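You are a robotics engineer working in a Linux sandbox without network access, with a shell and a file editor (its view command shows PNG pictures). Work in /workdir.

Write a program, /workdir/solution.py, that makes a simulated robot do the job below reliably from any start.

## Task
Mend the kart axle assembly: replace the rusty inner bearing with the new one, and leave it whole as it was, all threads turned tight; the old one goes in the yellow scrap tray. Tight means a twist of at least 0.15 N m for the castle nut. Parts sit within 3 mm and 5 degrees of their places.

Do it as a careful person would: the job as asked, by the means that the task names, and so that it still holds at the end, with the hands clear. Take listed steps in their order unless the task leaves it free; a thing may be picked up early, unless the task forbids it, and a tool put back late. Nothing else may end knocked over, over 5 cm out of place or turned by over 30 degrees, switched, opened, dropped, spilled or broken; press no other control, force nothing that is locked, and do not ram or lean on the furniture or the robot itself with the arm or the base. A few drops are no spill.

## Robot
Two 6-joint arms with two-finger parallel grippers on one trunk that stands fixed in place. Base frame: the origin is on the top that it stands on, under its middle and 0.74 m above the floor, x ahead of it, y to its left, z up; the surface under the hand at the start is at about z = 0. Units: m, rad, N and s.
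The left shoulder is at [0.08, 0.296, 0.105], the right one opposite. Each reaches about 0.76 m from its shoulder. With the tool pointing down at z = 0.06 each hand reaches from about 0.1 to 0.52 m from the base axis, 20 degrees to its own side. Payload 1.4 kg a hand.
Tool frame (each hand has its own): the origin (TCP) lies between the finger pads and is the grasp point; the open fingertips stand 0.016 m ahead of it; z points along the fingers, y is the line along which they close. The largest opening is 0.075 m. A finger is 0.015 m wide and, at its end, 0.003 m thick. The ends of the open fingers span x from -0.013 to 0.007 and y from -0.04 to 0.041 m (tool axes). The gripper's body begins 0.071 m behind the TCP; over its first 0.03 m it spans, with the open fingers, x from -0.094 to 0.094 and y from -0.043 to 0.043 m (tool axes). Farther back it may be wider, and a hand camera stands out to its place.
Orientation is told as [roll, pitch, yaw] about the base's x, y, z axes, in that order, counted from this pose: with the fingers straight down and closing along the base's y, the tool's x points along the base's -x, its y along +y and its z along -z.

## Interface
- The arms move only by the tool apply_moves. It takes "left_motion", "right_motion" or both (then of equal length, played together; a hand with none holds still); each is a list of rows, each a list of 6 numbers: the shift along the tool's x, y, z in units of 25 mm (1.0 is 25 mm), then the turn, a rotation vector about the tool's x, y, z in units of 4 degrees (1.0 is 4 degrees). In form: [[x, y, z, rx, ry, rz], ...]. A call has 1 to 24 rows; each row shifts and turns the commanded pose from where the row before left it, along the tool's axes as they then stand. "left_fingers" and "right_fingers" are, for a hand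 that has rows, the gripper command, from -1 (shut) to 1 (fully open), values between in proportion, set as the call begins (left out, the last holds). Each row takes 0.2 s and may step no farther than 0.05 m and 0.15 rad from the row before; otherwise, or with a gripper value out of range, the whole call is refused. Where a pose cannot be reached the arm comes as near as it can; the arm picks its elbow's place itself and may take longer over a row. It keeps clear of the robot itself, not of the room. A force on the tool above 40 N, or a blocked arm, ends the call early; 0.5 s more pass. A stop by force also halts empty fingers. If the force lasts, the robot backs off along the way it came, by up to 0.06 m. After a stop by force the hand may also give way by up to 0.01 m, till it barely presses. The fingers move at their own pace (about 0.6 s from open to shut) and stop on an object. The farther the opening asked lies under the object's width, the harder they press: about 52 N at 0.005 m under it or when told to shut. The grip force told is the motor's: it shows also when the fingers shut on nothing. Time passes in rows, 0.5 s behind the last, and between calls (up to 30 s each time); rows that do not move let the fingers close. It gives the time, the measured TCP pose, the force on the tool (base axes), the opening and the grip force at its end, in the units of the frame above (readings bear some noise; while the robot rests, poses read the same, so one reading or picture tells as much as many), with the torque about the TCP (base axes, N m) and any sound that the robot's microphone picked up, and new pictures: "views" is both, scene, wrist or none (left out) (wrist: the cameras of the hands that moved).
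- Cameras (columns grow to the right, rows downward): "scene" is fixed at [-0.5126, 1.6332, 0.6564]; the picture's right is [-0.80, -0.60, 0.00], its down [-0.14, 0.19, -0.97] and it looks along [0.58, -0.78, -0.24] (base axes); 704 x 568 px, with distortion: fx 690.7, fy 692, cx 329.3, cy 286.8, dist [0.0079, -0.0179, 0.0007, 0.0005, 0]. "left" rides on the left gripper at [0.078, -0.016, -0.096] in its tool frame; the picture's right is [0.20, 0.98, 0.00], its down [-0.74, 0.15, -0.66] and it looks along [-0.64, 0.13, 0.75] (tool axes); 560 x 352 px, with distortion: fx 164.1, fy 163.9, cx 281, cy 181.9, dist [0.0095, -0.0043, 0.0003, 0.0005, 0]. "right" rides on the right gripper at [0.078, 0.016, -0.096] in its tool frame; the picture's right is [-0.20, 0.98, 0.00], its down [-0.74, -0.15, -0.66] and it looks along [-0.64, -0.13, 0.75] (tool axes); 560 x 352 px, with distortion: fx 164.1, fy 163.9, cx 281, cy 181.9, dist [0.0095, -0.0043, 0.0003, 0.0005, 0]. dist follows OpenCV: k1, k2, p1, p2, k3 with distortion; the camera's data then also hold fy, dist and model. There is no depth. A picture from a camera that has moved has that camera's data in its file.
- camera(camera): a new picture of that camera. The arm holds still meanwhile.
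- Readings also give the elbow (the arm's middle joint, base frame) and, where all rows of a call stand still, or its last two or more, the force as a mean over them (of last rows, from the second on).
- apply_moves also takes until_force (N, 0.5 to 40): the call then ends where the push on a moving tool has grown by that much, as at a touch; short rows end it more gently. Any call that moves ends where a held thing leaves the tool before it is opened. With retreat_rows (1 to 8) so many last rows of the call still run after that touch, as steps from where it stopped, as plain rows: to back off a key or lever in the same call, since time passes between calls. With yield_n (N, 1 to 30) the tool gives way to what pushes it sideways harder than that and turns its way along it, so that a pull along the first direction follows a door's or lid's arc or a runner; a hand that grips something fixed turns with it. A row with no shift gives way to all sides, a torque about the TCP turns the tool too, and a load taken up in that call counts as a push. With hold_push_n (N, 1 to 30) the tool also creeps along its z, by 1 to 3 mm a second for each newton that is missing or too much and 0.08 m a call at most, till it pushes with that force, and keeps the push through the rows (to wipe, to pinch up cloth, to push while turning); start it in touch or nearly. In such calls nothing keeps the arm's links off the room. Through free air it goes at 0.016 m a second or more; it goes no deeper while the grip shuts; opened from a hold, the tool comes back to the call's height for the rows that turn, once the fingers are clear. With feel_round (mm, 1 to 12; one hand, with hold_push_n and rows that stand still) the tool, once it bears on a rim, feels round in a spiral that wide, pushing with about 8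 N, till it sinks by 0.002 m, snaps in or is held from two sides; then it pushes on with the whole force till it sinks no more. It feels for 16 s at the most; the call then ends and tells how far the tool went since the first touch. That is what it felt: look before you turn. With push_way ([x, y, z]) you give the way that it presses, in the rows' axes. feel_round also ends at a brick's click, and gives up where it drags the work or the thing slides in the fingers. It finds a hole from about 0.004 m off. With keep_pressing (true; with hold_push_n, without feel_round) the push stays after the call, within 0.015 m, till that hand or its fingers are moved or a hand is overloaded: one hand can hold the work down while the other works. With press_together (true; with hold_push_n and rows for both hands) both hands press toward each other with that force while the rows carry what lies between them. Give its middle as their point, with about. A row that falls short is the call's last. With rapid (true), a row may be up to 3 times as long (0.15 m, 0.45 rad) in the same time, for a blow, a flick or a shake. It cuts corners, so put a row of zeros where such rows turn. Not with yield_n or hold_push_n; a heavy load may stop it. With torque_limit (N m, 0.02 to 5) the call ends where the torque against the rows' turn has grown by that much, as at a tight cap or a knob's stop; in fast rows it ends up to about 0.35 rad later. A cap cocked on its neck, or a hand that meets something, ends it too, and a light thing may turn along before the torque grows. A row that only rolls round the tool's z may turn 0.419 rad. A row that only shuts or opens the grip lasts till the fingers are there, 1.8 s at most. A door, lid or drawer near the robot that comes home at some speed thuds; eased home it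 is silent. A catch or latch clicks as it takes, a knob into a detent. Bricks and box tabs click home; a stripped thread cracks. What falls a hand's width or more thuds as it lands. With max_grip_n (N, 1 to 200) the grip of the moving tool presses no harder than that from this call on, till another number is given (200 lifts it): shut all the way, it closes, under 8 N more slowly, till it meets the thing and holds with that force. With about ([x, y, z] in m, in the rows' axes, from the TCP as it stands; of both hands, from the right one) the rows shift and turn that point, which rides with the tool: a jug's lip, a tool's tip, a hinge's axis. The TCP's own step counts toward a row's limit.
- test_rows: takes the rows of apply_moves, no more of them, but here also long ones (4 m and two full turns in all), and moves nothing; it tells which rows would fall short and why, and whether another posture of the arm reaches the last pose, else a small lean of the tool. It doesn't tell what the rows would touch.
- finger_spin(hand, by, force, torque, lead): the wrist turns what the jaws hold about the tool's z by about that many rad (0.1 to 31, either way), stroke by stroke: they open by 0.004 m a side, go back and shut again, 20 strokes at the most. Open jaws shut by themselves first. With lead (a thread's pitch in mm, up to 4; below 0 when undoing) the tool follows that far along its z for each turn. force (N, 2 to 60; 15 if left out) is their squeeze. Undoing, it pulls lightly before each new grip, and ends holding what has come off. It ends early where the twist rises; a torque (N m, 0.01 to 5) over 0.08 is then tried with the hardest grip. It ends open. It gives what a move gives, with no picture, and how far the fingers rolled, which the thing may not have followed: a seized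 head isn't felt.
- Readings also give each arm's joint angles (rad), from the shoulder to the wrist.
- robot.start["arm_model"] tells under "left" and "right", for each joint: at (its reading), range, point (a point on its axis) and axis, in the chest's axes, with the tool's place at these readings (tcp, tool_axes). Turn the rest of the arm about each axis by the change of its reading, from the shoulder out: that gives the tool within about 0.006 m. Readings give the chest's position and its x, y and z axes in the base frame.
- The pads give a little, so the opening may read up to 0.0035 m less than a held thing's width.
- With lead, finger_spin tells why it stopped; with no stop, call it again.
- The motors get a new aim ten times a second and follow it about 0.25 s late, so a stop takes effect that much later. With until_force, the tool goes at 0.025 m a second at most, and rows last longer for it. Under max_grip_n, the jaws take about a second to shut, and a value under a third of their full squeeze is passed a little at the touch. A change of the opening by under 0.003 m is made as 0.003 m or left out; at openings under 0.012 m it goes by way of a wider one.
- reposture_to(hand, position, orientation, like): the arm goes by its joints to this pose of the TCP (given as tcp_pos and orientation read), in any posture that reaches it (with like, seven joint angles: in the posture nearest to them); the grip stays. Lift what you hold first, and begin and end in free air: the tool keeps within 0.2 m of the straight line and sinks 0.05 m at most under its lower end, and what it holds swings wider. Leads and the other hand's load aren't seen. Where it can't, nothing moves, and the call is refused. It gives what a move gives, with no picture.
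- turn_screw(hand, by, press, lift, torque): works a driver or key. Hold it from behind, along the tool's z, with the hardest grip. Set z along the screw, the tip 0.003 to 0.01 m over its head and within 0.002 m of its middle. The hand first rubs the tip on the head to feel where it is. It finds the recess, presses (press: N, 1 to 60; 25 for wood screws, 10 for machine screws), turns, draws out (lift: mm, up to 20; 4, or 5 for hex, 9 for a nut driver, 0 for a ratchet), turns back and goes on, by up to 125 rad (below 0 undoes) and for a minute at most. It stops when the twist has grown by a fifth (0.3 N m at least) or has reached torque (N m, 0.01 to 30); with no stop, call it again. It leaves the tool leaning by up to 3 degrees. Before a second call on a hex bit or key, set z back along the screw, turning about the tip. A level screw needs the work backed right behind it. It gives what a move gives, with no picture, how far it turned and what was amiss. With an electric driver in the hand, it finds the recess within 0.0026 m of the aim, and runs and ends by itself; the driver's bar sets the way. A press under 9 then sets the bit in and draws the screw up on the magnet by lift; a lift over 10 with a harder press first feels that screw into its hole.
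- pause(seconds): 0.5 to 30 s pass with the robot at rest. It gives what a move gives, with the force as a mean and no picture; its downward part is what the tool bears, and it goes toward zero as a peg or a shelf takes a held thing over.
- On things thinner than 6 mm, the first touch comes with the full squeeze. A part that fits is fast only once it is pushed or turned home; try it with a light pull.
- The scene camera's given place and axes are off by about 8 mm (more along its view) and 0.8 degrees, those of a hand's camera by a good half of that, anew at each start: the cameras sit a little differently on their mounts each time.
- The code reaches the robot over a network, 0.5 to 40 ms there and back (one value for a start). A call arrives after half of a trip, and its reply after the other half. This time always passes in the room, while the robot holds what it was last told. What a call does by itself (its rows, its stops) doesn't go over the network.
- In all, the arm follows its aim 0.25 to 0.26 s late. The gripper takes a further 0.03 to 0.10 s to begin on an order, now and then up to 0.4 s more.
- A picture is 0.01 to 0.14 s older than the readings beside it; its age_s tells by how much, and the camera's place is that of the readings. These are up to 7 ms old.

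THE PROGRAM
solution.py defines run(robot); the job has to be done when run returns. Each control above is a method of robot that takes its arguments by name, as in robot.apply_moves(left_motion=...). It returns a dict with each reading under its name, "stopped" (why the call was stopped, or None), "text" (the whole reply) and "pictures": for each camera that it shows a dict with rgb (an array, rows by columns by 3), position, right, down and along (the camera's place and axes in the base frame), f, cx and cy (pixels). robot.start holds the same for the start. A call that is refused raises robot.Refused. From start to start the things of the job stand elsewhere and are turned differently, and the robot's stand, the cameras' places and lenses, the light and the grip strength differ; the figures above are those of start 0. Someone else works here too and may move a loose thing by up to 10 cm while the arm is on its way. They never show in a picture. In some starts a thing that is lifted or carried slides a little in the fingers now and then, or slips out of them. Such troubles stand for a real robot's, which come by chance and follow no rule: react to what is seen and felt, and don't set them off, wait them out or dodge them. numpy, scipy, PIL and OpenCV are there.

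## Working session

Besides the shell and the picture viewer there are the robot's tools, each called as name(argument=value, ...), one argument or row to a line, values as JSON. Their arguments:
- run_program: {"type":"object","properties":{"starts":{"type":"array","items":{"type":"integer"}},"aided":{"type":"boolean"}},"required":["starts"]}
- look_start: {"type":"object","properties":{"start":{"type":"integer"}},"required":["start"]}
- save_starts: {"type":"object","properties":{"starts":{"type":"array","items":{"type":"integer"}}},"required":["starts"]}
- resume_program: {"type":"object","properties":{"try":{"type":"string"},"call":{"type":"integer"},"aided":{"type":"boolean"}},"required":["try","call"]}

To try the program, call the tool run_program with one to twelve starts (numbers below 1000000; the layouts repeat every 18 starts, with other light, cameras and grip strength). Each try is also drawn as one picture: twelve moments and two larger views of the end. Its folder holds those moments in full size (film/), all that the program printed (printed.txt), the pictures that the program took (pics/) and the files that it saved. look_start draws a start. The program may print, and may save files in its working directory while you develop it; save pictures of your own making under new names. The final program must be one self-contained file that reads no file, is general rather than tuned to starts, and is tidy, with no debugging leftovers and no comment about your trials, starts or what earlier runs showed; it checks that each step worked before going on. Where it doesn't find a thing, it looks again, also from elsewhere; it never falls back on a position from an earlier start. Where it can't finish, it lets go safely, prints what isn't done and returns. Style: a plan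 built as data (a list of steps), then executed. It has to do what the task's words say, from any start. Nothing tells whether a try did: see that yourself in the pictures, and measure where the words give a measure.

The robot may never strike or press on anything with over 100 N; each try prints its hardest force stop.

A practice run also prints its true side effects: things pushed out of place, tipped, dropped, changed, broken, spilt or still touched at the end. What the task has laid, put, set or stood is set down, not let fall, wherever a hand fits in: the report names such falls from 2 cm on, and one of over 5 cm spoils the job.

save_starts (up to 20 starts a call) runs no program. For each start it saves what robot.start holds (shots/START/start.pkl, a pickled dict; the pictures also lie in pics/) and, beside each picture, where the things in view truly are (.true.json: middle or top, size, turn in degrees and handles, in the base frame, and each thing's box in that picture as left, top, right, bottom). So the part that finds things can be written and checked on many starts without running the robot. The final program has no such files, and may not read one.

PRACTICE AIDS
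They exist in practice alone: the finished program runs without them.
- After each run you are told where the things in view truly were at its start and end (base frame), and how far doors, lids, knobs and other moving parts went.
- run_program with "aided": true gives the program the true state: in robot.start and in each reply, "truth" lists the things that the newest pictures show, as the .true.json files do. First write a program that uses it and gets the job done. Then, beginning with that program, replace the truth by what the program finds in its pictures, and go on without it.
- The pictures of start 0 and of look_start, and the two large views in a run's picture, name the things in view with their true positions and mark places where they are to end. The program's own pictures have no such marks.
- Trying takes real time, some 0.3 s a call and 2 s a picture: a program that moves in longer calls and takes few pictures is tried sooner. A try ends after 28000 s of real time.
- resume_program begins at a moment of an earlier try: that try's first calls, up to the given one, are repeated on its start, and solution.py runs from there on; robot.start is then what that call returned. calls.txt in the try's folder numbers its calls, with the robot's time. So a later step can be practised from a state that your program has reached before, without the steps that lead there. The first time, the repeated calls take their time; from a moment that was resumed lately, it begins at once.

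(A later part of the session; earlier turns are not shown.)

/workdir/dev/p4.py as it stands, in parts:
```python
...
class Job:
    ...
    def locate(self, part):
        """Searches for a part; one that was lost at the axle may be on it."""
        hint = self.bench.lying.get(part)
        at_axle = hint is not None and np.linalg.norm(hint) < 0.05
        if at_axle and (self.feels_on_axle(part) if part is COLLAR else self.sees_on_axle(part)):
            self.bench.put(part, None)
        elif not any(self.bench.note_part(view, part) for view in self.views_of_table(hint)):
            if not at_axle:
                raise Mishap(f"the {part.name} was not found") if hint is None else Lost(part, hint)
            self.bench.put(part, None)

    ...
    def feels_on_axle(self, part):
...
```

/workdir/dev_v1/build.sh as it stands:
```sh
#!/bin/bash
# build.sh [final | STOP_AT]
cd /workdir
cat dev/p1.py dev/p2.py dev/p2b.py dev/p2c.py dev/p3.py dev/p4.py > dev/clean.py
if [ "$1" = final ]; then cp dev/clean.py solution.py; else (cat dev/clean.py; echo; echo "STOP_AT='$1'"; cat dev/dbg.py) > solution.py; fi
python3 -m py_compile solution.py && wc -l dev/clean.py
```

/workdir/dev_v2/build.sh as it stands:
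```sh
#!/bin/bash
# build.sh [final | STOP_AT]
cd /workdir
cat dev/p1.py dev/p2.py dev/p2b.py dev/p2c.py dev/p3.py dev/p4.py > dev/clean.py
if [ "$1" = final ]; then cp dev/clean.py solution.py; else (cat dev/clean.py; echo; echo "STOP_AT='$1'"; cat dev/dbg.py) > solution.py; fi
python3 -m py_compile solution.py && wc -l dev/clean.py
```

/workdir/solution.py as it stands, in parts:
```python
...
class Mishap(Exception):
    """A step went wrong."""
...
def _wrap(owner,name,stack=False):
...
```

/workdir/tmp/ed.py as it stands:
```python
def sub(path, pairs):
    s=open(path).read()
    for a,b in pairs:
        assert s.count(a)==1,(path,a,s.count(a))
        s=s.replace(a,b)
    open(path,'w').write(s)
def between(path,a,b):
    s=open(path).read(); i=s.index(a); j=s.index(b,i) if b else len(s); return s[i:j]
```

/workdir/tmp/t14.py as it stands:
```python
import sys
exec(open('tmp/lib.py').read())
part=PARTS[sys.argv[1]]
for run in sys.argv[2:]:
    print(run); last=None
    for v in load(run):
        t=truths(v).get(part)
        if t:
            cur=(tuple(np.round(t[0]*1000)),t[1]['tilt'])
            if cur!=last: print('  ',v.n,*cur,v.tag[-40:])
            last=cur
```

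run_program(
  starts=[90,91,92,93,94,95,96,97,98,99,100,101],
  aided=true,
)

```text
start 90: the program ran to its end; ended at 1002 s after 759 calls; force stops 0; side effects: none; picture: runs/036_start90/film.png
truly, at the start (base frame, m): new bearing middle [0.183, -0.222, 0.006], turned 43.0 degrees; kart hub middle [0.265, -0.12, 0.066], turned -90.0 degrees; dust cap middle [0.265, -0.12, 0.11], turned -90.0 degrees; yellow scrap tray top [0.37, 0.1, 0.004], turned -90.0 degrees; yellow scrap tray middle [0.37, 0.1, 0.014], turned -90.0 degrees; kart axle leaflet middle [0.545, -0.096, 0.133], turned -87.0 degrees; motor leaflet middle [0.59, 0.341, 0.133], turned 180.0 degrees; new spark plug middle [0.288, 0.515, 0.049], turned 180.0 degrees; carton leaflet middle [0.49, -0.621, 0.133], turned 0.0 degrees; reed block middle [0.222, 0.515, 0.027], turned 180.0 degrees; parts block middle [0.21, 0.515, 0.013], turned 180.0 degrees; small carburetor middle [0.135, 0.515, 0.064], turned 180.0 degrees; filter dish middle [0.3, 0.615, 0.006], turned 180.0 degrees; finned cylinder middle [0.703, 0.526, 0.026], turned -174.0 degrees
truly, at the end (base frame, m): new bearing middle [0.265, -0.12, 0.042], turned -17.0 degrees; kart hub middle [0.265, -0.12, 0.066], turned -91.0 degrees; dust cap middle [0.265, -0.12, 0.11], turned -91.0 degrees; rusty inner bearing middle [0.374, 0.104, 0.01], turned -80.0 degrees; yellow scrap tray top [0.37, 0.1, 0.004], turned -90.0 degrees; new spark plug middle [0.288, 0.515, 0.049], turned 180.0 degrees; reed block middle [0.222, 0.515, 0.027], turned 180.0 degrees; small carburetor middle [0.135, 0.515, 0.064], turned 180.0 degrees; parts block middle [0.21, 0.515, 0.013], turned 180.0 degrees; yellow scrap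 tray middle [0.37, 0.1, 0.014], turned -90.0 degrees; kart axle leaflet middle [0.545, -0.096, 0.133], turned -87.0 degrees; motor leaflet middle [0.59, 0.341, 0.133], turned 180.0 degrees
[938s #680] press dust cap: Mishap('the dust cap does not go on')
end 1002s calls 741 cpu 50 [('r', True), ('l', False)]

start 91: the program ran to its end; ended at 960 s after 724 calls; force stops 0; side effects: none; picture: runs/036_start91/film.png
truly, at the start (base frame, m): new bearing middle [0.124, -0.026, 0.006], turned 114.0 degrees; kart hub middle [0.265, -0.07, 0.066], turned -90.0 degrees; dust cap middle [0.265, -0.07, 0.11], turned -90.0 degrees; yellow scrap tray top [0.37, 0.15, 0.004], turned -90.0 degrees; yellow scrap tray middle [0.37, 0.15, 0.014], turned -90.0 degrees; new spark plug middle [0.288, 0.565, 0.049], turned 180.0 degrees; reed block middle [0.222, 0.565, 0.027], turned 180.0 degrees; carton leaflet middle [0.49, -0.571, 0.133], turned 0.0 degrees; parts block middle [0.21, 0.565, 0.013], turned 180.0 degrees; motor leaflet middle [0.59, 0.391, 0.133], turned 180.0 degrees; small carburetor middle [0.135, 0.565, 0.064], turned 180.0 degrees; kart axle leaflet middle [0.601, -0.028, 0.133], turned -79.0 degrees; filter dish middle [0.3, 0.665, 0.006], turned 180.0 degrees; pleated filter middle [0.21, 0.665, 0.014], turned 180.0 degrees; filter cover middle [0.12, 0.655, 0.005], turned 180.0 degrees
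truly, at the end (base frame, m): new bearing middle [0.265, -0.07, 0.042], turned 85.0 degrees; kart hub middle [0.264, -0.07, 0.066], turned -90.0 degrees; dust cap middle [0.264, -0.07, 0.11], turned -89.0 degrees; rusty inner bearing middle [0.375, 0.157, 0.01], turned -84.0 degrees; yellow scrap tray top [0.37, 0.15, 0.004], turned -90.0 degrees; yellow scrap tray middle [0.37, 0.15, 0.014], turned -90.0 degrees; new spark plug middle [0.288, 0.565, 0.049], turned 180.0 degrees; reed block middle [0.222, 0.565, 0.027], turned 180.0 degrees; small carburetor middle [0.135, 0.565, 0.064], turned 180.0 degrees; parts block middle [0.21, 0.565, 0.013], turned 180.0 degrees; motor leaflet middle [0.59, 0.391, 0.133], turned 180.0 degrees; carton leaflet middle [0.49, -0.571, 0.133], turned 0.0 degrees
end 960s calls 708 cpu 42 [('r', True), ('l', False)]

start 92: the program ran to its end; ended at 1036 s after 776 calls; force stops 0; side effects: none; picture: runs/036_start92/film.png
truly, at the start (base frame, m): new bearing middle [0.43, -0.232, 0.006], turned 141.0 degrees; kart hub middle [0.315, 0.03, 0.066], turned -90.0 degrees; dust cap middle [0.315, 0.03, 0.11], turned -90.0 degrees; yellow scrap tray top [0.42, 0.25, 0.004], turned -90.0 degrees; yellow scrap tray middle [0.42, 0.25, 0.014], turned -90.0 degrees; carton leaflet middle [0.54, -0.471, 0.133], turned 0.0 degrees; motor leaflet middle [0.64, 0.491, 0.133], turned 180.0 degrees; kart axle leaflet middle [0.62, 0.001, 0.133], turned -97.0 degrees; new spark plug middle [0.338, 0.665, 0.049], turned 180.0 degrees; reed block middle [0.272, 0.665, 0.027], turned 180.0 degrees; label feeder middle [0.23, -0.654, 0.038], turned 0.0 degrees; parts block middle [0.26, 0.665, 0.013], turned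 180.0 degrees; small returns carton left top flap middle [0.43, -0.695, 0.01], turned to 0.0 degrees (shut 90.0, open 0.0); small returns carton front top flap middle [0.465, -0.691, 0.004], turned to 0.0 degrees (shut 90.0, open 0.0); small carburetor middle [0.185, 0.665, 0.064], turned 180.0 degrees
truly, at the end (base frame, m): kart hub middle [0.316, 0.03, 0.066], turned -91.0 degrees; dust cap middle [0.316, 0.03, 0.11], turned -91.0 degrees; rusty inner bearing middle [0.426, 0.25, 0.01], turned -63.0 degrees; yellow scrap tray top [0.42, 0.25, 0.004], turned -90.0 degrees; yellow scrap tray middle [0.42, 0.25, 0.014], turned -90.0 degrees; carton leaflet middle [0.54, -0.471, 0.133], turned 0.0 degrees
truly, parts that move: small returns carton left top flap turns from 90 (shut) to 0 (open) degrees: 0 at the start, 0 to 0 on the way, 0 at the end; small returns carton front top flap turns from 90 (shut) to 0 (open) degrees: 0 at the start, 0 to 0 on the way, 0 at the end
[430s #299] scrap rusty bearing: Lost('the rusty bearing is lost or out of reach')
end 1036s calls 760 cpu 51 [('l', True), ('r', True)]

start 93: the program ran to its end; ended at 947 s after 700 calls; force stops 0; side effects: none; picture: runs/036_start93/film.png
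truly, at the start (base frame, m): new bearing middle [0.105, 0.057, 0.006], turned 74.0 degrees; kart hub middle [0.165, -0.07, 0.066], turned -90.0 degrees; dust cap middle [0.165, -0.07, 0.11], turned -90.0 degrees; yellow scrap tray top [0.27, 0.15, 0.004], turned -90.0 degrees; motor leaflet middle [0.491, 0.393, 0.133], turned 180.0 degrees; yellow scrap tray middle [0.27, 0.15, 0.014], turned -90.0 degrees; carton leaflet middle [0.39, -0.571, 0.133], turned 0.0 degrees; kart axle leaflet middle [0.512, -0.008, 0.133], turned -108.0 degrees; new spark plug middle [0.188, 0.565, 0.049], turned 180.0 degrees; finned cylinder middle [0.603, 0.576, 0.026], turned -174.0 degrees; reed block middle [0.122, 0.565, 0.027], turned 180.0 degrees; parts block middle [0.11, 0.565, 0.013], turned 180.0 degrees; filter dish middle [0.2, 0.665, 0.006], turned 180.0 degrees; small carburetor middle [0.035, 0.565, 0.064], turned 180.0 degrees
truly, at the end (base frame, m): new bearing middle [0.165, -0.07, 0.042], turned 21.0 degrees; kart hub middle [0.165, -0.069, 0.066], turned -89.0 degrees; dust cap middle [0.165, -0.069, 0.11], turned -89.0 degrees; rusty inner bearing middle [0.27, 0.148, 0.01], turned -91.0 degrees; yellow scrap tray top [0.27, 0.15, 0.004], turned -90.0 degrees; motor leaflet middle [0.491, 0.393, 0.133], turned 180.0 degrees; yellow scrap tray middle [0.27, 0.15, 0.014], turned -90.0 degrees; carton leaflet middle [0.39, -0.571, 0.133], turned 0.0 degrees; new spark plug middle [0.188, 0.565, 0.049], turned 180.0 degrees; reed block middle [0.122, 0.565, 0.027], turned 180.0 degrees; parts block middle [0.11, 0.565, 0.013], turned 180.0 degrees
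end 947s calls 683 cpu 42 [('r', True), ('l', False)]

start 94: the program ran to its end; ended at 963 s after 746 calls; force stops 0; side effects: none; picture: runs/036_start94/film.png
truly, at the start (base frame, m): new bearing middle [0.351, -0.28, 0.006], turned -118.0 degrees; kart hub middle [0.315, -0.07, 0.066], turned -90.0 degrees; dust cap middle [0.315, -0.07, 0.11], turned -90.0 degrees; yellow scrap tray top [0.42, 0.15, 0.004], turned -90.0 degrees; yellow scrap tray middle [0.42, 0.15, 0.014], turned -90.0 degrees; motor leaflet middle [0.64, 0.397, 0.133], turned 179.0 degrees; new spark plug middle [0.338, 0.565, 0.049], turned 180.0 degrees; reed block middle [0.272, 0.565, 0.027], turned 180.0 degrees; parts block middle [0.26, 0.565, 0.013], turned 180.0 degrees; carton leaflet middle [0.54, -0.571, 0.133], turned 0.0 degrees; small carburetor middle [0.185, 0.565, 0.064], turned 180.0 degrees; kart axle leaflet middle [0.625, -0.028, 0.133], turned -90.0 degrees; filter dish middle [0.35, 0.665, 0.006], turned 180.0 degrees; pleated filter middle [0.26, 0.665, 0.014], turned 180.0 degrees; filter cover middle [0.17, 0.655, 0.005], turned 180.0 degrees
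truly, at the end (base frame, m): kart hub middle [0.315, -0.07, 0.066], turned -91.0 degrees; dust cap middle [0.315, -0.07, 0.11], turned -90.0 degrees; rusty inner bearing middle [0.423, 0.154, 0.01], turned -80.0 degrees; yellow scrap tray top [0.42, 0.15, 0.004], turned -90.0 degrees; small carburetor middle [0.185, 0.565, 0.064], turned 180.0 degrees; yellow scrap tray middle [0.42, 0.15, 0.014], turned -90.0 degrees; new spark plug middle [0.338, 0.565, 0.049], turned 180.0 degrees; reed block middle [0.272, 0.565, 0.027], turned 180.0 degrees; parts block middle [0.26, 0.565, 0.013], turned 180.0 degrees
end 963s calls 730 cpu 42 [('r', True), ('l', False)]

start 95: the program ran to its end; ended at 925 s after 688 calls; force stops 0; side effects: none; picture: runs/036_start95/film.png
truly, at the start (base frame, m): new bearing middle [0.378, -0.106, 0.006], turned -32.0 degrees; kart hub middle [0.315, 0.03, 0.066], turned -90.0 degrees; dust cap middle [0.315, 0.03, 0.11], turned -90.0 degrees; yellow scrap tray top [0.42, 0.25, 0.004], turned -90.0 degrees; yellow scrap tray middle [0.42, 0.25, 0.014], turned -90.0 degrees; carton leaflet middle [0.54, -0.471, 0.133], turned 0.0 degrees; motor leaflet middle [0.64, 0.491, 0.133], turned 180.0 degrees; kart axle leaflet middle [0.616, 0.038, 0.133], turned -83.0 degrees; new spark plug middle [0.338, 0.665, 0.049], turned 180.0 degrees; reed block middle [0.272, 0.665, 0.027], turned 180.0 degrees; label feeder middle [0.23, -0.654, 0.038], turned 0.0 degrees; parts block middle [0.26, 0.665, 0.013], turned 180.0 degrees; small returns carton left top flap middle [0.43, -0.695, 0.01], turned to 0.0 degrees (shut 90.0, open 0.0); small returns carton front top flap middle [0.465, -0.691, 0.004],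 turned to 0.0 degrees (shut 90.0, open 0.0); small carburetor middle [0.185, 0.665, 0.064], turned 180.0 degrees
truly, at the end (base frame, m): kart hub middle [0.315, 0.03, 0.066], turned -91.0 degrees; dust cap middle [0.315, 0.03, 0.11], turned -90.0 degrees; rusty inner bearing middle [0.425, 0.25, 0.01], turned -52.0 degrees; yellow scrap tray top [0.42, 0.251, 0.004], turned -90.0 degrees; yellow scrap tray middle [0.42, 0.251, 0.014], turned -90.0 degrees; carton leaflet middle [0.54, -0.471, 0.133], turned 0.0 degrees
truly, parts that move: small returns carton left top flap turns from 90 (shut) to 0 (open) degrees: 0 at the start, 0 to 0 on the way, 0 at the end; small returns carton front top flap turns from 90 (shut) to 0 (open) degrees: 0 at the start, 0 to 0 on the way, 0 at the end
end 925s calls 672 cpu 43 [('l', True), ('r', False)]

start 96: the program ran to its end; ended at 926 s after 683 calls; force stops 0; side effects: none; picture: runs/036_start96/film.png
truly, at the start (base frame, m): new bearing middle [0.203, -0.173, 0.006], turned 59.0 degrees; kart hub middle [0.215, -0.02, 0.066], turned -90.0 degrees; dust cap middle [0.215, -0.02, 0.11], turned -90.0 degrees; yellow scrap tray top [0.32, 0.2, 0.004], turned -90.0 degrees; yellow scrap tray middle [0.32, 0.2, 0.014], turned -90.0 degrees; motor leaflet middle [0.54, 0.441, 0.133], turned 180.0 degrees; carton leaflet middle [0.44, -0.521, 0.133], turned 0.0 degrees; kart axle leaflet middle [0.52, -0.041, 0.133], turned -98.0 degrees; new spark plug middle [0.238, 0.615, 0.049], turned 180.0 degrees; reed block middle [0.172, 0.615, 0.027], turned 180.0 degrees; parts block middle [0.16, 0.615, 0.013], turned 180.0 degrees; small carburetor middle [0.085, 0.615, 0.064],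 turned 180.0 degrees
truly, at the end (base frame, m): new bearing middle [0.215, -0.02, 0.042], turned 45.0 degrees; kart hub middle [0.215, -0.02, 0.066], turned -90.0 degrees; dust cap middle [0.215, -0.02, 0.11], turned -90.0 degrees; rusty inner bearing middle [0.322, 0.204, 0.01], turned -87.0 degrees; yellow scrap tray top [0.32, 0.2, 0.004], turned -90.0 degrees; yellow scrap tray middle [0.32, 0.2, 0.014], turned -90.0 degrees; carton leaflet middle [0.44, -0.521, 0.133], turned 0.0 degrees; motor leaflet middle [0.54, 0.441, 0.133], turned 180.0 degrees; new spark plug middle [0.238, 0.615, 0.049], turned 180.0 degrees; kart axle leaflet middle [0.52, -0.041, 0.133], turned -98.0 degrees
end 926s calls 667 cpu 44 [('r', True), ('l', False)]

start 97: the program ran to its end; ended at 1145 s after 957 calls; force stops 0; side effects: none; picture: runs/036_start97/film.png
truly, at the start (base frame, m): new bearing middle [0.435, -0.226, 0.006], turned -22.0 degrees; kart hub middle [0.315, -0.12, 0.066], turned -90.0 degrees; dust cap middle [0.315, -0.12, 0.11], turned -90.0 degrees; yellow scrap tray top [0.42, 0.1, 0.004], turned -90.0 degrees; yellow scrap tray middle [0.42, 0.1, 0.014], turned -90.0 degrees; motor leaflet middle [0.64, 0.341, 0.133], turned 180.0 degrees; kart axle leaflet middle [0.588, -0.008, 0.133], turned -89.0 degrees; new spark plug middle [0.338, 0.515, 0.049], turned 180.0 degrees; reed block middle [0.272, 0.515, 0.027], turned 180.0 degrees; parts block middle [0.26, 0.515, 0.013], turned 180.0 degrees; carton leaflet middle [0.54, -0.621, 0.133], turned 0.0 degrees; small carburetor middle [0.185, 0.515, 0.064], turned 180.0 degrees; filter dish middle [0.35, 0.615, 0.006], turned 180.0 degrees; pleated filter middle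 [0.26, 0.615, 0.014], turned 180.0 degrees
truly, at the end (base frame, m): new bearing middle [0.315, -0.12, 0.042], turned 1.0 degrees; kart hub middle [0.315, -0.12, 0.066], turned -88.0 degrees; dust cap middle [0.315, -0.12, 0.11], turned -90.0 degrees; rusty inner bearing middle [0.425, 0.105, 0.01], turned -77.0 degrees; yellow scrap tray top [0.42, 0.1, 0.004], turned -90.0 degrees; small carburetor middle [0.185, 0.515, 0.064], turned 180.0 degrees; new spark plug middle [0.338, 0.515, 0.049], turned 180.0 degrees; reed block middle [0.272, 0.515, 0.027], turned 180.0 degrees; parts block middle [0.26, 0.515, 0.013], turned 180.0 degrees; yellow scrap tray middle [0.42, 0.1, 0.014], turned -90.0 degrees
end 1145s calls 940 cpu 51 [('r', True), ('l', False)]

start 98: the program ran to its end; ended at 1133 s after 902 calls; force stops 0; side effects: none; picture: runs/036_start98/film.png
truly, at the start (base frame, m): new bearing middle [0.39, -0.125, 0.006], turned -106.0 degrees; kart hub middle [0.315, -0.02, 0.066], turned -90.0 degrees; dust cap middle [0.315, -0.02, 0.11], turned -90.0 degrees; yellow scrap tray top [0.42, 0.2, 0.004], turned -90.0 degrees; yellow scrap tray middle [0.42, 0.2, 0.014], turned -90.0 degrees; carton leaflet middle [0.54, -0.521, 0.133], turned 0.0 degrees; motor leaflet middle [0.64, 0.441, 0.133], turned 180.0 degrees; new spark plug middle [0.338, 0.615, 0.049], turned 180.0 degrees; reed block middle [0.272, 0.615, 0.027], turned 180.0 degrees; parts block middle [0.26, 0.615, 0.013], turned 180.0 degrees; kart axle leaflet middle [0.634, 0.016, 0.133], turned -79.0 degrees; small carburetor middle [0.185, 0.615, 0.064], turned 180.0 degrees; filter dish middle [0.35, 0.715, 0.006], turned 180.0 degrees;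 label feeder middle [0.23, -0.704, 0.038], turned 0.0 degrees
truly, at the end (base frame, m): new bearing middle [0.315, -0.02, 0.042], turned -87.0 degrees; bearing spacer tube middle [0.315, -0.02, 0.066], turned -92.0 degrees; kart hub middle [0.316, -0.02, 0.066], turned -89.0 degrees; dust cap middle [0.316, -0.02, 0.11], turned -89.0 degrees; rusty inner bearing middle [0.428, 0.2, 0.01], turned -52.0 degrees; yellow scrap tray top [0.42, 0.2, 0.004], turned -90.0 degrees; yellow scrap tray middle [0.42, 0.2, 0.014], turned -90.0 degrees; new spark plug middle [0.338, 0.615, 0.049], turned 180.0 degrees; small carburetor middle [0.185, 0.615, 0.064], turned 180.0 degrees; reed block middle [0.272, 0.615, 0.027], turned 180.0 degrees; carton leaflet middle [0.54, -0.521, 0.133], turned 0.0 degrees; parts block middle [0.26, 0.615, 0.013], turned 180.0 degrees
end 1133s calls 888 cpu 53 [('r', True), ('l', True)]

start 99: the program ran to its end; ended at 957 s after 728 calls; force stops 0; side effects: none; picture: runs/036_start99/film.png
truly, at the start (base frame, m): new bearing middle [0.111, 0.151, 0.006], turned -5.0 degrees; kart hub middle [0.215, 0.03, 0.066], turned -90.0 degrees; dust cap middle [0.215, 0.03, 0.11], turned -90.0 degrees; yellow scrap tray top [0.32, 0.25, 0.004], turned -90.0 degrees; yellow scrap tray middle [0.32, 0.25, 0.014], turned -90.0 degrees; carton leaflet middle [0.44, -0.471, 0.133], turned 0.0 degrees; kart axle leaflet middle [0.535, 0.087, 0.133], turned -103.0 degrees; motor leaflet middle [0.54, 0.491, 0.133], turned 180.0 degrees; small returns carton front top flap middle [0.365, -0.691, 0.004], turned to 0.0 degrees (shut 90.0, open 0.0); small returns carton left top flap middle [0.33, -0.695, 0.01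], turned to 0.0 degrees (shut 90.0, open 0.0); small returns carton back top flap middle [0.515, -0.691, 0.013], turned to 0.0 degrees (shut 90.0, open 0.0); reed block middle [0.172, 0.665, 0.027], turned 180.0 degrees
truly, at the end (base frame, m): kart hub middle [0.215, 0.03, 0.066], turned -89.0 degrees; dust cap middle [0.215, 0.03, 0.11], turned -90.0 degrees; rusty inner bearing middle [0.323, 0.25, 0.01], turned -40.0 degrees; yellow scrap tray top [0.32, 0.25, 0.004], turned -90.0 degrees; yellow scrap tray middle [0.32, 0.25, 0.014], turned -90.0 degrees; carton leaflet middle [0.44, -0.471, 0.133], turned 0.0 degrees; kart axle leaflet middle [0.535, 0.087, 0.133], turned -103.0 degrees; motor leaflet middle [0.54, 0.491, 0.133], turned 180.0 degrees
truly, parts that move: small returns carton front top flap turns from 90 (shut) to 0 (open) degrees: 0 at the start, 0 to 0 on the way, 0 at the end; small returns carton left top flap turns from 90 (shut) to 0 (open) degrees: 0 at the start, 0 to 0 on the way, 0 at the end; small returns carton back top flap turns from 90 (shut) to 0 (open) degrees: 0 at the start, 0 to 0 on the way, 0 at the end
end 957s calls 711 cpu 43 [('l', True), ('r', False)]

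start 100: the program ran to its end; ended at 928 s after 716 calls; force stops 0; side effects: none; picture: runs/036_start100/film.png
truly, at the start (base frame, m): new bearing middle [0.292, -0.249, 0.006], turned -52.0 degrees; kart hub middle [0.315, -0.07, 0.066], turned -90.0 degrees; dust cap middle [0.315, -0.07, 0.11], turned -90.0 degrees; yellow scrap tray top [0.42, 0.15, 0.004], turned -90.0 degrees; yellow scrap tray middle [0.42, 0.15, 0.014], turned -90.0 degrees; motor leaflet middle [0.64, 0.391, 0.133], turned 180.0 degrees; new spark plug middle [0.338, 0.565, 0.049], turned 180.0 degrees; reed block middle [0.272, 0.565, 0.027], turned 180.0 degrees; parts block middle [0.26, 0.565, 0.013], turned 180.0 degrees; carton leaflet middle [0.54, -0.571, 0.133], turned 0.0 degrees; kart axle leaflet middle [0.633, 0.049, 0.133], turned -105.0 degrees; small carburetor middle [0.185, 0.565, 0.064], turned 180.0 degrees; filter dish middle [0.35, 0.665, 0.006], turned 180.0 degrees; pleated filter middle [0.26, 0.665, 0.014], turned 180.0 degrees; filter cover middle [0.17, 0.655, 0.005], turned 180.0 degrees
truly, at the end (base frame, m): new bearing middle [0.315, -0.07, 0.042], turned -22.0 degrees; kart hub middle [0.315, -0.07, 0.066], turned -92.0 degrees; dust cap middle [0.315, -0.07, 0.11], turned -90.0 degrees; rusty inner bearing middle [0.426, 0.155, 0.01], turned -82.0 degrees; yellow scrap tray top [0.42, 0.15, 0.004], turned -90.0 degrees; yellow scrap tray middle [0.42, 0.15, 0.014], turned -90.0 degrees; small carburetor middle [0.185, 0.565, 0.064], turned 180.0 degrees; reed block middle [0.272, 0.565, 0.027], turned 180.0 degrees; parts block middle [0.26, 0.565, 0.013], turned 180.0 degrees
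end 928s calls 700 cpu 42 [('r', True), ('l', False)]

start 101: the program ran to its end; ended at 1199 s after 1013 calls; force stops 0; side effects: none; picture: runs/036_start101/film.png
truly, at the start (base frame, m): new bearing middle [0.153, -0.016, 0.006], turned -112.0 degrees; kart hub middle [0.315, 0.03, 0.066], turned -90.0 degrees; dust cap middle [0.315, 0.03, 0.11], turned -90.0 degrees; yellow scrap tray top [0.42, 0.25, 0.004], turned -90.0 degrees; yellow scrap tray middle [0.42, 0.25, 0.014], turned -90.0 degrees; carton leaflet middle [0.54, -0.471, 0.133], turned 0.0 degrees; kart axle leaflet middle [0.597, 0.044, 0.133], turned -94.0 degrees; motor leaflet middle [0.64, 0.491, 0.133], turned 180.0 degrees; new spark plug middle [0.338, 0.665, 0.049], turned 180.0 degrees; label feeder middle [0.23, -0.654, 0.038], turned 0.0 degrees; reed block middle [0.272, 0.665, 0.027], turned 180.0 degrees; parts block middle [0.26, 0.665, 0.013], turned 180.0 degrees; small returns carton left top flap middle [0.43, -0.695, 0.01], turned to 0.0 degrees (shut 90.0, open 0.0); small returns carton front top flap middle [0.465, -0.691, 0.004], turned to 0.0 degrees (shut 90.0, open 0.0); small carburetor middle [0.185, 0.665, 0.064], turned 180.0 degrees
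truly, at the end (base frame, m): kart hub middle [0.315, 0.03, 0.066], turned -90.0 degrees; dust cap middle [0.315, 0.03, 0.11], turned -90.0 degrees; rusty inner bearing middle [0.424, 0.249, 0.01], turned -54.0 degrees; yellow scrap tray top [0.423, 0.251, 0.004], turned -90.0 degrees; yellow scrap tray middle [0.423, 0.251, 0.014], turned -90.0 degrees; carton leaflet middle [0.54, -0.471, 0.133], turned 0.0 degrees
truly, parts that move: small returns carton left top flap turns from 90 (shut) to 0 (open) degrees: 0 at the start, 0 to 0 on the way, 0 at the end; small returns carton front top flap turns from 90 (shut) to 0 (open) degrees: 0 at the start, 0 to 0 on the way, 0 at the end
[694s #588] mount outer bearing: Lost('the outer bearing is lost or out of reach')
end 1199s calls 996 cpu 52 [('l', True), ('r', False)]
```

```bash
cd /workdir; python3 tmp/summ.py 036_start90 036_start101 | grep -E "^---|cap|outer" | cut -c1-300; awk '/===== press/,/recover/' runs/036_start90/trace.txt | cut -c1-200; python3 tmp/t15.py 'dust cap' 036 | cut -c1-160; python3 tmp/t16.py 030 035 036 | tail -8
```

```text
--- 036_start90
set_aside dust cap     #32    33s s0.95 L-1.1 spot([ 20. -120. 0.],0.2718) L8.2 f(-1.4,-0.3)0.77
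set_aside outer bearin #188   26s s0.93 L-0.3 spot([120. -40. 0.],0.4202) L9.7 f(+0.1,+0.8)0.84
mount outer bearing    #429   32s f(-1.0,+0.1)0.82 L-0.5 L7.0 s0.91 on1.80
press dust cap         #637  115s f(-2.2,-0.9)0.78 L-0.9 L10.1 RF !!#680'the dust cap does not go on') spot([ 20. -120. 0.],0.264) L12.8 f(-2.5,-0.1)0.76 f(-2.5,-0.3)0.77 L-1.0 L6.5 SNAP L6.0 s0.93 on1.90
--- 036_start101
set_aside dust cap     #32    31s s0.95 L-2.5 spot([ 0. 120. 0.],-0.5055) L10.3 f(+0.0,-0.5)0.77
set_aside outer bearin #319   30s s0.86 L-1.3 spot([ -20. -120. 0.],-0.9957) L9.2 f(-0.6,-0.2)0.74
mount outer bearing    #579   57s f(-0.5,+2.0)0.7 L-0.9 !!#588'the outer bearing is lost or out of reach') f(+88.5,-34.3)0.8 f(-0.9,+1.1)0.84 L-1.3 L46.5 RT L7.2 s0.87 on1.70
press dust cap         #945   47s f(+0.1,+0.4)0.76 L0.2 L6.6 SNAP L4.7 s0.91 on1.85
# ===== press dust cap
# > pick_up dust cap rl
# >> lift dust cap rl
#   = is_allowed P[  19.3 -120.6   95.2][15.6 17.3] P[  19.3 -120.6   35.2][15.6 17.3] -> True
#   = choose_grip dust cap [  21.1 -120.1    0. ] rl -> (right,0.2718,0.3023)
638 r 884.1 at [  17.4 -120.2  106.9] [15.4 16.8] lag [-1.7  0.7  1.8] [-0.   0.5 -0.1] F [2.6, 0.5, 2.0] Tz 0.04 w 74.9 rows 16 
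639 r picture
#   find dust cap view 639 hint [  21.1 -120.1    0. ] -> [  18.9 -121.     0. ] 0.78
# >>> close_on dust cap [  21.1 -120.1    0. ] 0.2718 0.3023
640 r 885.7 at [  18.2 -120.3   73.8] [15.1 17.5] lag [-1.1  1.2  3.9] [ 0.2 -0.1 -0.2] F [-0.9, -0.7, 0.1] Tz 0.06 w 74.9 rows 4 
641 r 886.4 at [  18.2 -120.6   68.9] [15.1 17.5] lag [-1.9  0.4  2.6] [ 0.2 -0.2 -0.8] F [0.3, 0.2, 2.2] Tz 0.0 w 74.9 rows 1 
642 r 887.2 at [  18.1 -120.9   66.5] [15.6 16.8] lag [-2.9 -0.2 -0.3] [-0.   0.3 -0.8] F [-1.2, -0.4, -0.2] Tz -0.02 w 74.9 rows 1 
643 r 887.9 at [  18.1 -120.7   66.8] [15.6 16.8] lag [-3.7 -0.4 -2.1] [-0.2  0.7 -0.8] F [-0.3, -0.7, -2.5] Tz -0.03 w 74.9 rows 1 
644 r 888.6 at [  19.2 -120.9   68.5] [15.5 17.2] lag [-3.7 -0.2 -2.1] [-0.2  0.7 -0.7] F [-0.5, 0.7, -0.8] Tz -0.06 w 74.9 rows 1 
645 r 889.5 at [  21.7 -120.9   66.3] [15.5 17.9] lag [-1.  -0.1  2.3] [-0.1  0.  -0.7] F [-0.7, 1.1, 1.3] Tz -0.05 w 74.9 rows 2 
646 r 890.5 at [  19.8 -121.1   60.5] [15.5 17.7] lag [-1.8 -0.4  2.5] [-0.1  0.2 -0.7] F [0.7, 1.7, 0.1] Tz 0.0 w 74.9 rows 2 
647 r 891.4 at [  20.2 -121.    55.2] [15.4 18.1] lag [-1.2 -0.   3.3] [ 0.  -0.2 -0.7] F [0.9, -0.7, 2.5] Tz 0.02 w 74.9 rows 2 
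648 r 892.3 at [  19.8 -120.8   49.9] [15.4 18.1] lag [-1.3 -0.1  4. ] [-0.  -0.2 -0.7] F [-0.4, -0.2, 3.4] Tz 0.01 w 74.9 rows 2 
649 r 893.2 at [  19.6 -120.4   43.7] [15.4 18.1] lag [-1.  -0.2  3.8] [ 0.1 -0.2 -0.8] F [0.4, -0.9, 1.6] Tz 0.01 w 74.9 rows 2 
650 r 894.2 at [  18.9 -120.3   36.4] [15.4 18. ] lag [-1.6  0.1  2.5] [ 0.  -0.1 -0.8] F [0.4, -1.3, 3.1] Tz 0.02 w 74.9 rows 2 
651 r 894.9 at [  19.1 -120.1   34.4] [15.5 18. ] lag [-1.4 -0.1  2.7] [ 0.  -0.1 -0.8] F [1.1, -0.7, 2.7] Tz 0.0 w 74.9 rows 1 
#   = lower P[  19.3 -120.6   35.2][15.6 17.3] -> -0.0009
652 r 895.6 at [  18.7 -120.7   32.4] [15.5 17.4] lag [-2.1  0.   1.5] [-0.  -0.  -0.9] F [0.4, 0.2, 2.1] Tz -0.03 w 74.9 rows 1 
653 r 896.4 at [  18.8 -120.8   32.5] [15.5 17.4] lag [-2.7  0.5  0. ] [-0.1 -0.2 -0.8] F [-1.6, -0.8, -0.1] Tz 0.0 w 74.9 rows 1 
654 r 897.1 at [  17.6 -121.8   32.4] [15.4 16.9] lag [-4.1 -0.7 -1.7] [-0.1  0.3 -1. ] F [-2.4, 0.3, -1.7] Tz -0.04 w 74.9 rows 1 
655 r 897.8 at [  19.3 -122.1   33.8] [15.5 17.2] lag [-3.9 -1.5 -1.8] [-0.1  0.3 -0.8] F [-3.5, -1.2, -2.4] Tz -0.05 w 74.9 rows 1 
656 r 899.2 at [  19.5 -122.    34.5] [15.8 17.2] lag [-3.6 -1.4 -1.1] [-0.1  0.3 -0.5] F [-1.4, 0.4, 0.3] Tz 0.02 w 49.7 rows 1 
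657 r 900.4 at [  19.  -122.5   56.9] [15.8 16.3] lag [-4.3 -1.5 -4.1] [-0.4  1.1 -1. ] F [-2.3, 0.9, -3.7] Tz -0.07 w 49.7 rows 3 
#   = lift dust cap rl -> True
658 r 904.1 at [ -0.   -4.2 180.4] [41.9 16.7] lag [ 0.8 -2.2 -1.3] [-0.4  0.5 -1.1] F [-1.1, -2.3, -3.0] Tz 0.01 w 49.7 rows 14 
659 r picture
660 r 905.3 at [ -0.1  -2.9 178.8] [42.1 16.8] lag [ 1.5 -1.7 -0.1] [-0.2  0.5 -1.1] F [2.0, 2.2, 2.0] Tz -0.01 w 49.7 rows 3 
661 r 906.2 at [ -0.4  -2.9 166.8] [42.2 16.5] lag [ 1.2 -1.7 -0.2] [-0.4  0.6 -1. ] F [1.9, 1.4, 3.1] Tz -0.06 w 49.7 rows 2 
662 r 907.0 at [ -2.1  -1.2 165.1] [43.  16.8] lag [ 0.1 -1.1 -0.9] [-0.7  0.8 -1.1] F [0.4, 0.4, -0.3] Tz -0.06 w 49.7 rows 1 
663 r 907.7 at [ -2.    0.3 165.3] [43.5 17. ] lag [ 0.5 -0.4 -0.9] [-0.7  1.  -1. ] F [2.6, 1.7, 1.1] Tz -0.03 w 49.7 rows 1 
664 r 908.4 at [ -2.3  -1.4 165.7] [43.3 17.3] lag [-1.1  0.1 -0.5] [-0.7  0.8 -0.8] F [1.7, 2.6, 1.0] Tz -0.02 w 49.7 rows 1 
665 r 909.1 at [ -1.9  -1.3 165.6] [43.4 17.4] lag [-1.4  0.2 -0.4] [-0.6  0.6 -0.7] F [2.3, 1.5, 0.9] Tz -0.05 w 49.7 rows 1 
666 r 910.1 at [ -1.7  -0.9 160. ] [43.4 17.4] lag [-1.2  0.6 -0.2] [-0.6  0.6 -0.7] F [0.9, 1.3, 1.1] Tz -0.06 w 49.7 rows 2 
667 r 911.0 at [ -1.1  -1.8 152.6] [43.4 17.3] lag [-0.7 -0.1 -1.7] [-0.8  0.6 -0.7] F [1.5, 2.1, 1.5] Tz -0.05 w 49.7 rows 2 
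668 r 911.9 at [ -0.9  -2.2 146.3] [43.2 17.3] lag [-0.7 -0.2 -1.9] [-0.8  0.6 -0.7] F [2.4, 1.5, 2.2] Tz -0.05 w 49.7 rows 2 
669 r 912.8 at [ -0.7  -1.7 141.2] [43.3 17.5] lag [-0.1 -0.2 -1. ] [-0.6  0.4 -0.6] F [2.3, 1.3, 2.2] Tz 0.0 w 49.7 rows 2 
670 r 913.8 at [ -1.5  -1.7 135.7] [43.3 17.5] lag [-0.3 -0.8 -0.6] [-0.6  0.4 -0.7] F [2.6, 1.7, 0.4] Tz 0.02 w 49.7 rows 2 
671 r 914.7 at [ -1.5  -1.4 129.8] [43.3 17.4] lag [-0.3 -0.7 -0.5] [-0.7  0.5 -0.7] F [4.4, 2.5, 1.8] Tz 0.01 w 49.7 rows 2 
672 r 915.6 at [ -1.4  -1.1 124.7] [43.4 17.7] lag [ 0.6 -1.3  0.6] [-0.4  0.4 -0.9] F [-0.7, 0.1, 0.0] Tz -0.07 w 49.7 rows 2 
673 r 916.6 at [ -1.3  -1.2 124.3] [43.4 18. ] lag [-0.  -0.3  6.3] [-0.2  0.2 -0.7] F [1.8, 2.6, 5.6] Tz -0.05 w 49.7 rows 2 
674 r 917.5 at [ -1.   -1.6 123.6] [43.3 18.8] lag [ 0.  -0.2 11.8] [ 0.3 -0.4 -0.6] F [1.1, 0.6, 9.6] Tz 0.09 w 49.7 rows 2 
675 r 918.2 at [ -1.3  -1.4 124.6] [43.4 18.8] lag [-0.  -0.3  1.4] [ 0.3 -0.4 -0.6] F [-1.7, -1.9, -1.4] Tz -0.03 w 49.7 rows 1 
#   = lower P[ -1.4  -1.3 113.5][43.2 17.2] -> 0.0101
676 r 923.6 at [  0.6  -1.3 123.7] [43.4 18.5] lag [-3.6 -1.1  5.6] [ 0.6  0.3 -0.8] F [-3.6, -1.5, 2.8] Tz -0.02 w 49.7 rows 24 
677 r 929.1 at [  1.9  -1.6 123.9] [43.6 18.2] lag [-6.2 -0.8  5.7] [ 0.9  1.  -0.3] F [-4.7, -3.2, 3.3] Tz 0.02 w 49.7 rows 24 
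678 r 934.5 at [  2.6  -1.8 123.7] [43.7 17.8] lag [-8.8 -1.   5.5] [ 1.1  1.7 -0.2] F [-4.8, -2.9, 4.9] Tz 0.04 w 49.7 rows 24 
679 r 935.3 at [  1.7  -1.5 124.3] [43.4 17.9] lag [-1.  -0.6  0.8] [ 0.3  0.8 -0.4] F [-0.9, -0.2, 0.2] Tz 0.01 w 49.7 rows 1 
#   = feel_round [ 0.   0.  89.1] 0.7546 -> False
680 r 937.6 at [ -0.7  -1.2 179.1] [43.3 17.9] lag [ 0.8 -0.6 -2.2] [-0.1  0.3 -0.7] F [-1.5, -2.8, -3.5] Tz 0.05 w 49.7 rows 9 
# !!!! press dust cap Mishap('the dust cap does not go on')
# > recover the dust cap does not go on
036_start100 671 r held err [ 1.5 -0.6 -0.1] tilt 0 true-found [-1.3  0.1  0. ] ['0.0076', '0.0053']
036_start101 968 l held err [-0.9  0.8  0.7] tilt 0 true-found [-0.4  0.7  0. ] ['0.0066', '0.0047']
036_start90 659 r held err [ 0.7 -0.5 -3.9] tilt 1 true-found [ 0.9 -1.2  0. ] ['0.0101', 'False']
036_start90 713 r held err [ 0.3  0.  -0.4] tilt 1 true-found [ 0.2 -1.4  0. ] ['0.0065', '0.006']
036_start91 683 r held err [ 0.6  0.6 -1.3] tilt 0 true-found [ 0.  -0.8  0. ] ['0.0068', '0.0058']
036_start92 729 l held err [-0.5 -0.3 -0.5] tilt 2 true-found [-0.3 -0.4  0. ] ['0.0064', '0.0028']
036_start93 659 r held err [ 1.9  0.3 -0.9] tilt 1 true-found [ 0.5 -0.7  0. ] ['0.0071', '0.0057']
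036_start94 702 r held err [ 0.1  0.3 -1. ] tilt 0 true-found [-1.1  1.6  0. ] ['0.0073', '0.0059']
036_start95 644 l held err [-1.2  0.1 -0.1] tilt 0 true-found [-2.  -0.7  0. ] ['0.0061', '0.0042']
036_start96 639 r held err [ 0.6 -0.1 -0.9] tilt 1 true-found [-0.7 -0.5  0. ] ['0.0065', '0.0051']
036_start97 909 r held err [-0.5  0.1  0.2] tilt 0 true-found [-1.4  0.2  0. ] ['0.0066', '0.0053']
036_start98 860 r held err [ 0.5  0.4 -0.1] tilt 0 true-found [-0.7  0.7  0. ] ['0.0067', '0.0046']
036_start99 687 l held err [ 1.2  0.2 -2. ] tilt 1 true-found [0.3 1.4 0. ] ['0.008', '0.006']
036_start99 523 0.93 [ 2.9  1.2 -0.8] [ 3.1  1.4 -0.3]
castle nut 33 33 mean [ 0.9  0.1 -1.1] rms [1.5 0.7 1.4] after [1.3 1.  1.3]
collar 33 33 mean [ 0.5  0.1 -1.2] rms [1.  0.5 1.3] after [1.2 0.7 1.1]
dust cap 34 34 mean [ 0.3  0.2 -0.4] rms [0.8 0.5 1.1] after [1.  0.7 1.1]
hub 33 33 mean [ 0.8  0.1 -2.8] rms [1.7 0.5 3.2] after [1.6 0.4 2.8]
new bearing 33 33 mean [ 0.7  0.1 -1.4] rms [1.9 0.6 1.5] after [2.1 0.5 1.6]
outer bearing 33 33 mean [ 0.6  0.1 -0.7] rms [1.1 0.5 1.1] after [1.3 0.6 0.9]
spacer 33 33 mean [ 1.2  0.1 -0.3] rms [1.6 0.5 0.8] after [1.5 0.4 0.7]
```

```bash
cd /workdir && awk '/===== mount outer/,/===== mount collar/' runs/036_start101/trace.txt | cut -c1-230 | sed -n '14,60p'; python3 tmp/t14.py 'outer bearing' 036_start101 | tail -8
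```

```text
586 l 691.6 at [ -20.3 -118.6   26.8] [-57.   17.4] lag [1.5 0.3 7.2] [-0.7 -0.2  0.3] F [0.6, -0.2, 1.6] Tz 0.03 w 54.1 rows 1 
#   = lower P[ -20.3 -118.7   27.7][-57.1  17.2] -> -0.0009
587 l 692.8 at [ -21.  -118.8   23.8] [-56.9  17.3] lag [0.7 0.2 4.2] [-0.5 -0.3  0.3] F [0.7, -1.5, 1.1] Tz -0.02 w 0.0 rows 1 
588 l 693.7 at [ -21.1 -118.8   23.8] [-57.1  17.3] lag [0.7 0.2 4.2] [-0.5 -0.3  0.1] F [-0.4, 0.9, 0.4] Tz -0.01 w 54.2 rows 1 
# !! close_on outer bearing [ -19.3 -120.3    0. ] -0.9957 0.3001 Lost('the outer bearing is lost or out of reach')
# !! lift outer bearing lr Lost('the outer bearing is lost or out of reach')
# !! pick_up outer bearing lr Lost('the outer bearing is lost or out of reach')
# !!!! mount outer bearing Lost('the outer bearing is lost or out of reach')
# > recover the outer bearing is lost or out of reach
589 l 694.8 at [ -23.1 -116.8   45.7] [-57.2  15.8] lag [-0.7  2.1 -9.5] [0.8 0.6 0.1] F [0.0, 1.7, -1.5] Tz -0.07 w 54.2 rows 3 
# >> locate outer bearing
590 l 697.5 at [-42.5 -86.9 167.5] [-57.3  14.5] lag [ 2.4 -2.5 -1.9] [-0.1 -0.2 -0.2] F [3.5, -4.1, 1.1] Tz -0.02 w 75.0 rows 9 
591 l picture
#   find outer bearing view 591 hint [ -19.3 -120.3    0. ] -> [  69.2 -154.6    0. ] 0.8
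# > pick_up outer bearing lr
# >> lift outer bearing lr
#   = is_allowed P[  65.1 -153.3   87.7][-16.7  28.6] P[  65.1 -153.3   27.7][-16.7  28.6] -> True
#   = choose_grip outer bearing [  69.2 -154.6    0. ] lr -> (left,-0.2908,0.5)
592 l 701.4 at [  62.6 -153.8   83. ] [-17.1  29. ] lag [-2.3 -0.3  7.8] [-0.5 -0.2 -0.4] F [3.6, -6.9, 3.6] Tz -0.04 w 54.1 rows 12 
593 l picture
#   find outer bearing view 593 hint [  69.2 -154.6    0. ] -> [  68.3 -153.5    0. ] 0.84
# >>> close_on outer bearing [  68.3 -153.5    0. ] -0.2908 0.5
594 l 703.1 at [  61.5 -152.2   40. ] [-17.   28.1] lag [-2.7  0.3 -0. ] [ 0.4  0.5 -0.3] F [2.2, -4.0, 2.1] Tz 0.0 w 54.1 rows 4 
595 l 703.8 at [  62.4 -153.6   39.5] [-16.9  28.5] lag [-4.  -1.1  0.9] [ 0.3  0.5 -0.5] F [3.3, -5.1, 2.2] Tz -0.05 w 54.1 rows 1 
596 l 704.6 at [  64.2 -152.7   37.3] [-16.8  28.6] lag [-3.7 -1.3 -0.2] [ 0.2  0.6 -0.6] F [1.6, -4.1, 1.3] Tz 0.02 w 54.1 rows 1 
597 l 705.5 at [  65.7 -152.7   32.7] [-16.6  29. ] lag [-3.1 -2.1  1.9] [ 0.1  0.2 -0.5] F [0.0, -0.5, 0.9] Tz -0.04 w 54.1 rows 2 
598 l 706.4 at [  65.4 -152.1   26.4] [-16.6  28.9] lag [-1.7 -1.   1.6] [ 0.1  0.3 -0.3] F [1.1, -1.8, 0.6] Tz -0.04 w 54.1 rows 2 
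#   = lower P[  64.2 -152.3   27.7][-16.7  28.6] -> -0.0013
599 l 707.2 at [  65.  -150.8   23.3] [-16.4  28.7] lag [-1.5 -0.1 -0.1] [ 0.1  0.3 -0.2] F [2.1, -2.9, 0.7] Tz -0.05 w 54.1 rows 1 
600 l 707.9 at [  63.5 -152.3   25.4] [-16.6  28.6] lag [-1.5  0.3 -0.4] [ 0.2  0.4 -0.1] F [-5.4, 9.6, -1.9] Tz -0.06 w 54.1 rows 1 
601 l 708.6 at [  63.6 -153.2   26.7] [-16.7  28.8] lag [-0.7  0.4  0. ] [-0.   0.2  0. ] F [-2.3, 4.8, -1.8] Tz -0.02 w 54.1 rows 1 
602 l 709.4 at [  64.4 -152.7   26.9] [-16.7  28.8] lag [-1.2 -0.6  0.5] [-0.1  0.1 -0.1] F [-1.1, 2.5, -1.0] Tz -0.01 w 54.1 rows 1 
603 l 710.8 at [  64.4 -152.9   27.2] [-16.6  28.9] lag [-1.2 -0.7  0.7] [-0.2  0.1 -0.1] F [0.1, -1.3, 1.3] Tz 0.02 w 37.7 rows 1 
604 l 712.0 at [  62.7 -149.8   42. ] [-16.6  28.1] lag [ -3.7   2.6 -10. ] [ 0.9  0.9 -0.1] F [-4.1, 4.8, -3.5] Tz 0.02 w 37.7 rows 3 
#   = lift outer bearing lr -> True
605 l 716.1 at [ -4.1   2.6 175.7] [-44.4  27.2] lag [-1.3  0.1 -3.9] [1.4 1.  0.1] F [1.8, -2.8, 1.5] Tz 0.06 w 37.7 rows 16 
606 l picture
607 l 717.4 at [ -4.2   2.7 169.3] [-44.4  27.3] lag [-1.5  0.1 -4.4] [1.1 1.1 0.1] F [2.5, -3.0, 1.6] Tz 0.04 w 37.7 rows 3 
608 l 718.3 at [ -4.4   3.4 157.2] [-44.4  27.3] lag [-1.8  0.8 -4.5] [1.2 1.1 0.1] F [3.4, -2.6, 1.2] Tz 0.01 w 37.7 rows 2 
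609 l 719.0 at [ -3.9   4.3 157.8] [-44.7  28.5] lag [-2.4  2.2 -5. ] [ 1.2  1.1 -0.1] F [2.3, -3.0, 1.1] Tz 0.03 w 37.7 rows 1 
610 l 719.8 at [ -3.8   3.9 158.1] [-44.7  28.8] lag [-3.2  3.  -5.1] [ 1.3  1.1 -0.2] F [0.8, -2.3, -1.1] Tz 0.0 w 37.7 rows 1 
611 l 720.5 at [ -3.1   3.4 158.2] [-44.3  28.9] lag [-3.8  2.9 -5.1] [ 1.2  1.1 -0.1] F [0.0, -0.4, -0.6] Tz 0.02 w 37.7 rows 1 
612 l 721.4 at [ -2.    2.  154.6] [-44.5  29.3] lag [-2.2  2.  -2.7] [ 0.8  0.9 -0.1] F [1.2, -1.4, 1.0] Tz 0.01 w 37.7 rows 2 
613 l 722.4 at [ -1.    1.3 152.7] [-44.4  30.1] lag [-0.7  0.9  1.2] [0.3 0.3 0. ] F [2.2, -2.2, 3.7] Tz 0.06 w 37.7 rows 2 
614 l 723.3 at [ -0.1   0.1 152.8] [-44.4  31.1] lag [ 1.2 -1.   7.1] [-0.5 -0.4  0. ] F [0.5, -1.8, 5.0] Tz 0.02 w 37.7 rows 2 
615 l 724.2 at [ -0.5   0.4 152.7] [-44.4  32.2] lag [ 2.4 -2.  12.6] [-1.2 -1.2  0. ] F [0.9, -0.8, 7.3] Tz -0.02 w 37.7 rows 2 
616 l 725.0 at [ -7.3   6.4 151.9] [-44.5  30. ] lag [-3.5  2.9 -1.1] [ 0.3  0.4 -0.1] F [-4.5, 3.4, -3.8] Tz 0.01 w 37.7 rows 1 
036_start101
   60 (np.float64(0.0), np.float64(0.0), np.float64(85.0)) 0 park/set_down [  0. 120.   0.] -0.505
   347 (np.float64(-19.0), np.float64(-119.0), np.float64(0.0)) 0 park/set_down [ -20. -120.    0.] -0.
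   591 (np.float64(72.0), np.float64(-154.0), np.float64(0.0)) 0 uter bearing is los/locate outer bearing
   606 (np.float64(0.0), np.float64(-1.0), np.float64(146.0)) 2 held
   628 (np.float64(0.0), np.float64(0.0), np.float64(85.0)) 0 leave_on_axle outer bearing
```

```bash
cd /workdir && python3 - <<'E'
import sys; sys.path.insert(0,'tmp')
from ed import sub
sub('dev/p4.py',[("""            if not at_axle:
                raise Mishap(f"the {part.name} was not found")""","""            if not (at_axle and self.feels_on_axle(part)):
                raise Mishap(f"the {part.name} was not found")""")])
E
dev/build.sh "" && cat > dev/x6.py <<'E'

def shows_on_axle(view,part,seat): return False
_wrap(Job,'feels_on_axle',True)
E
cat dev/x6.py >> solution.py && python3 -m py_compile solution.py
```

```text
1727 dev/clean.py
```

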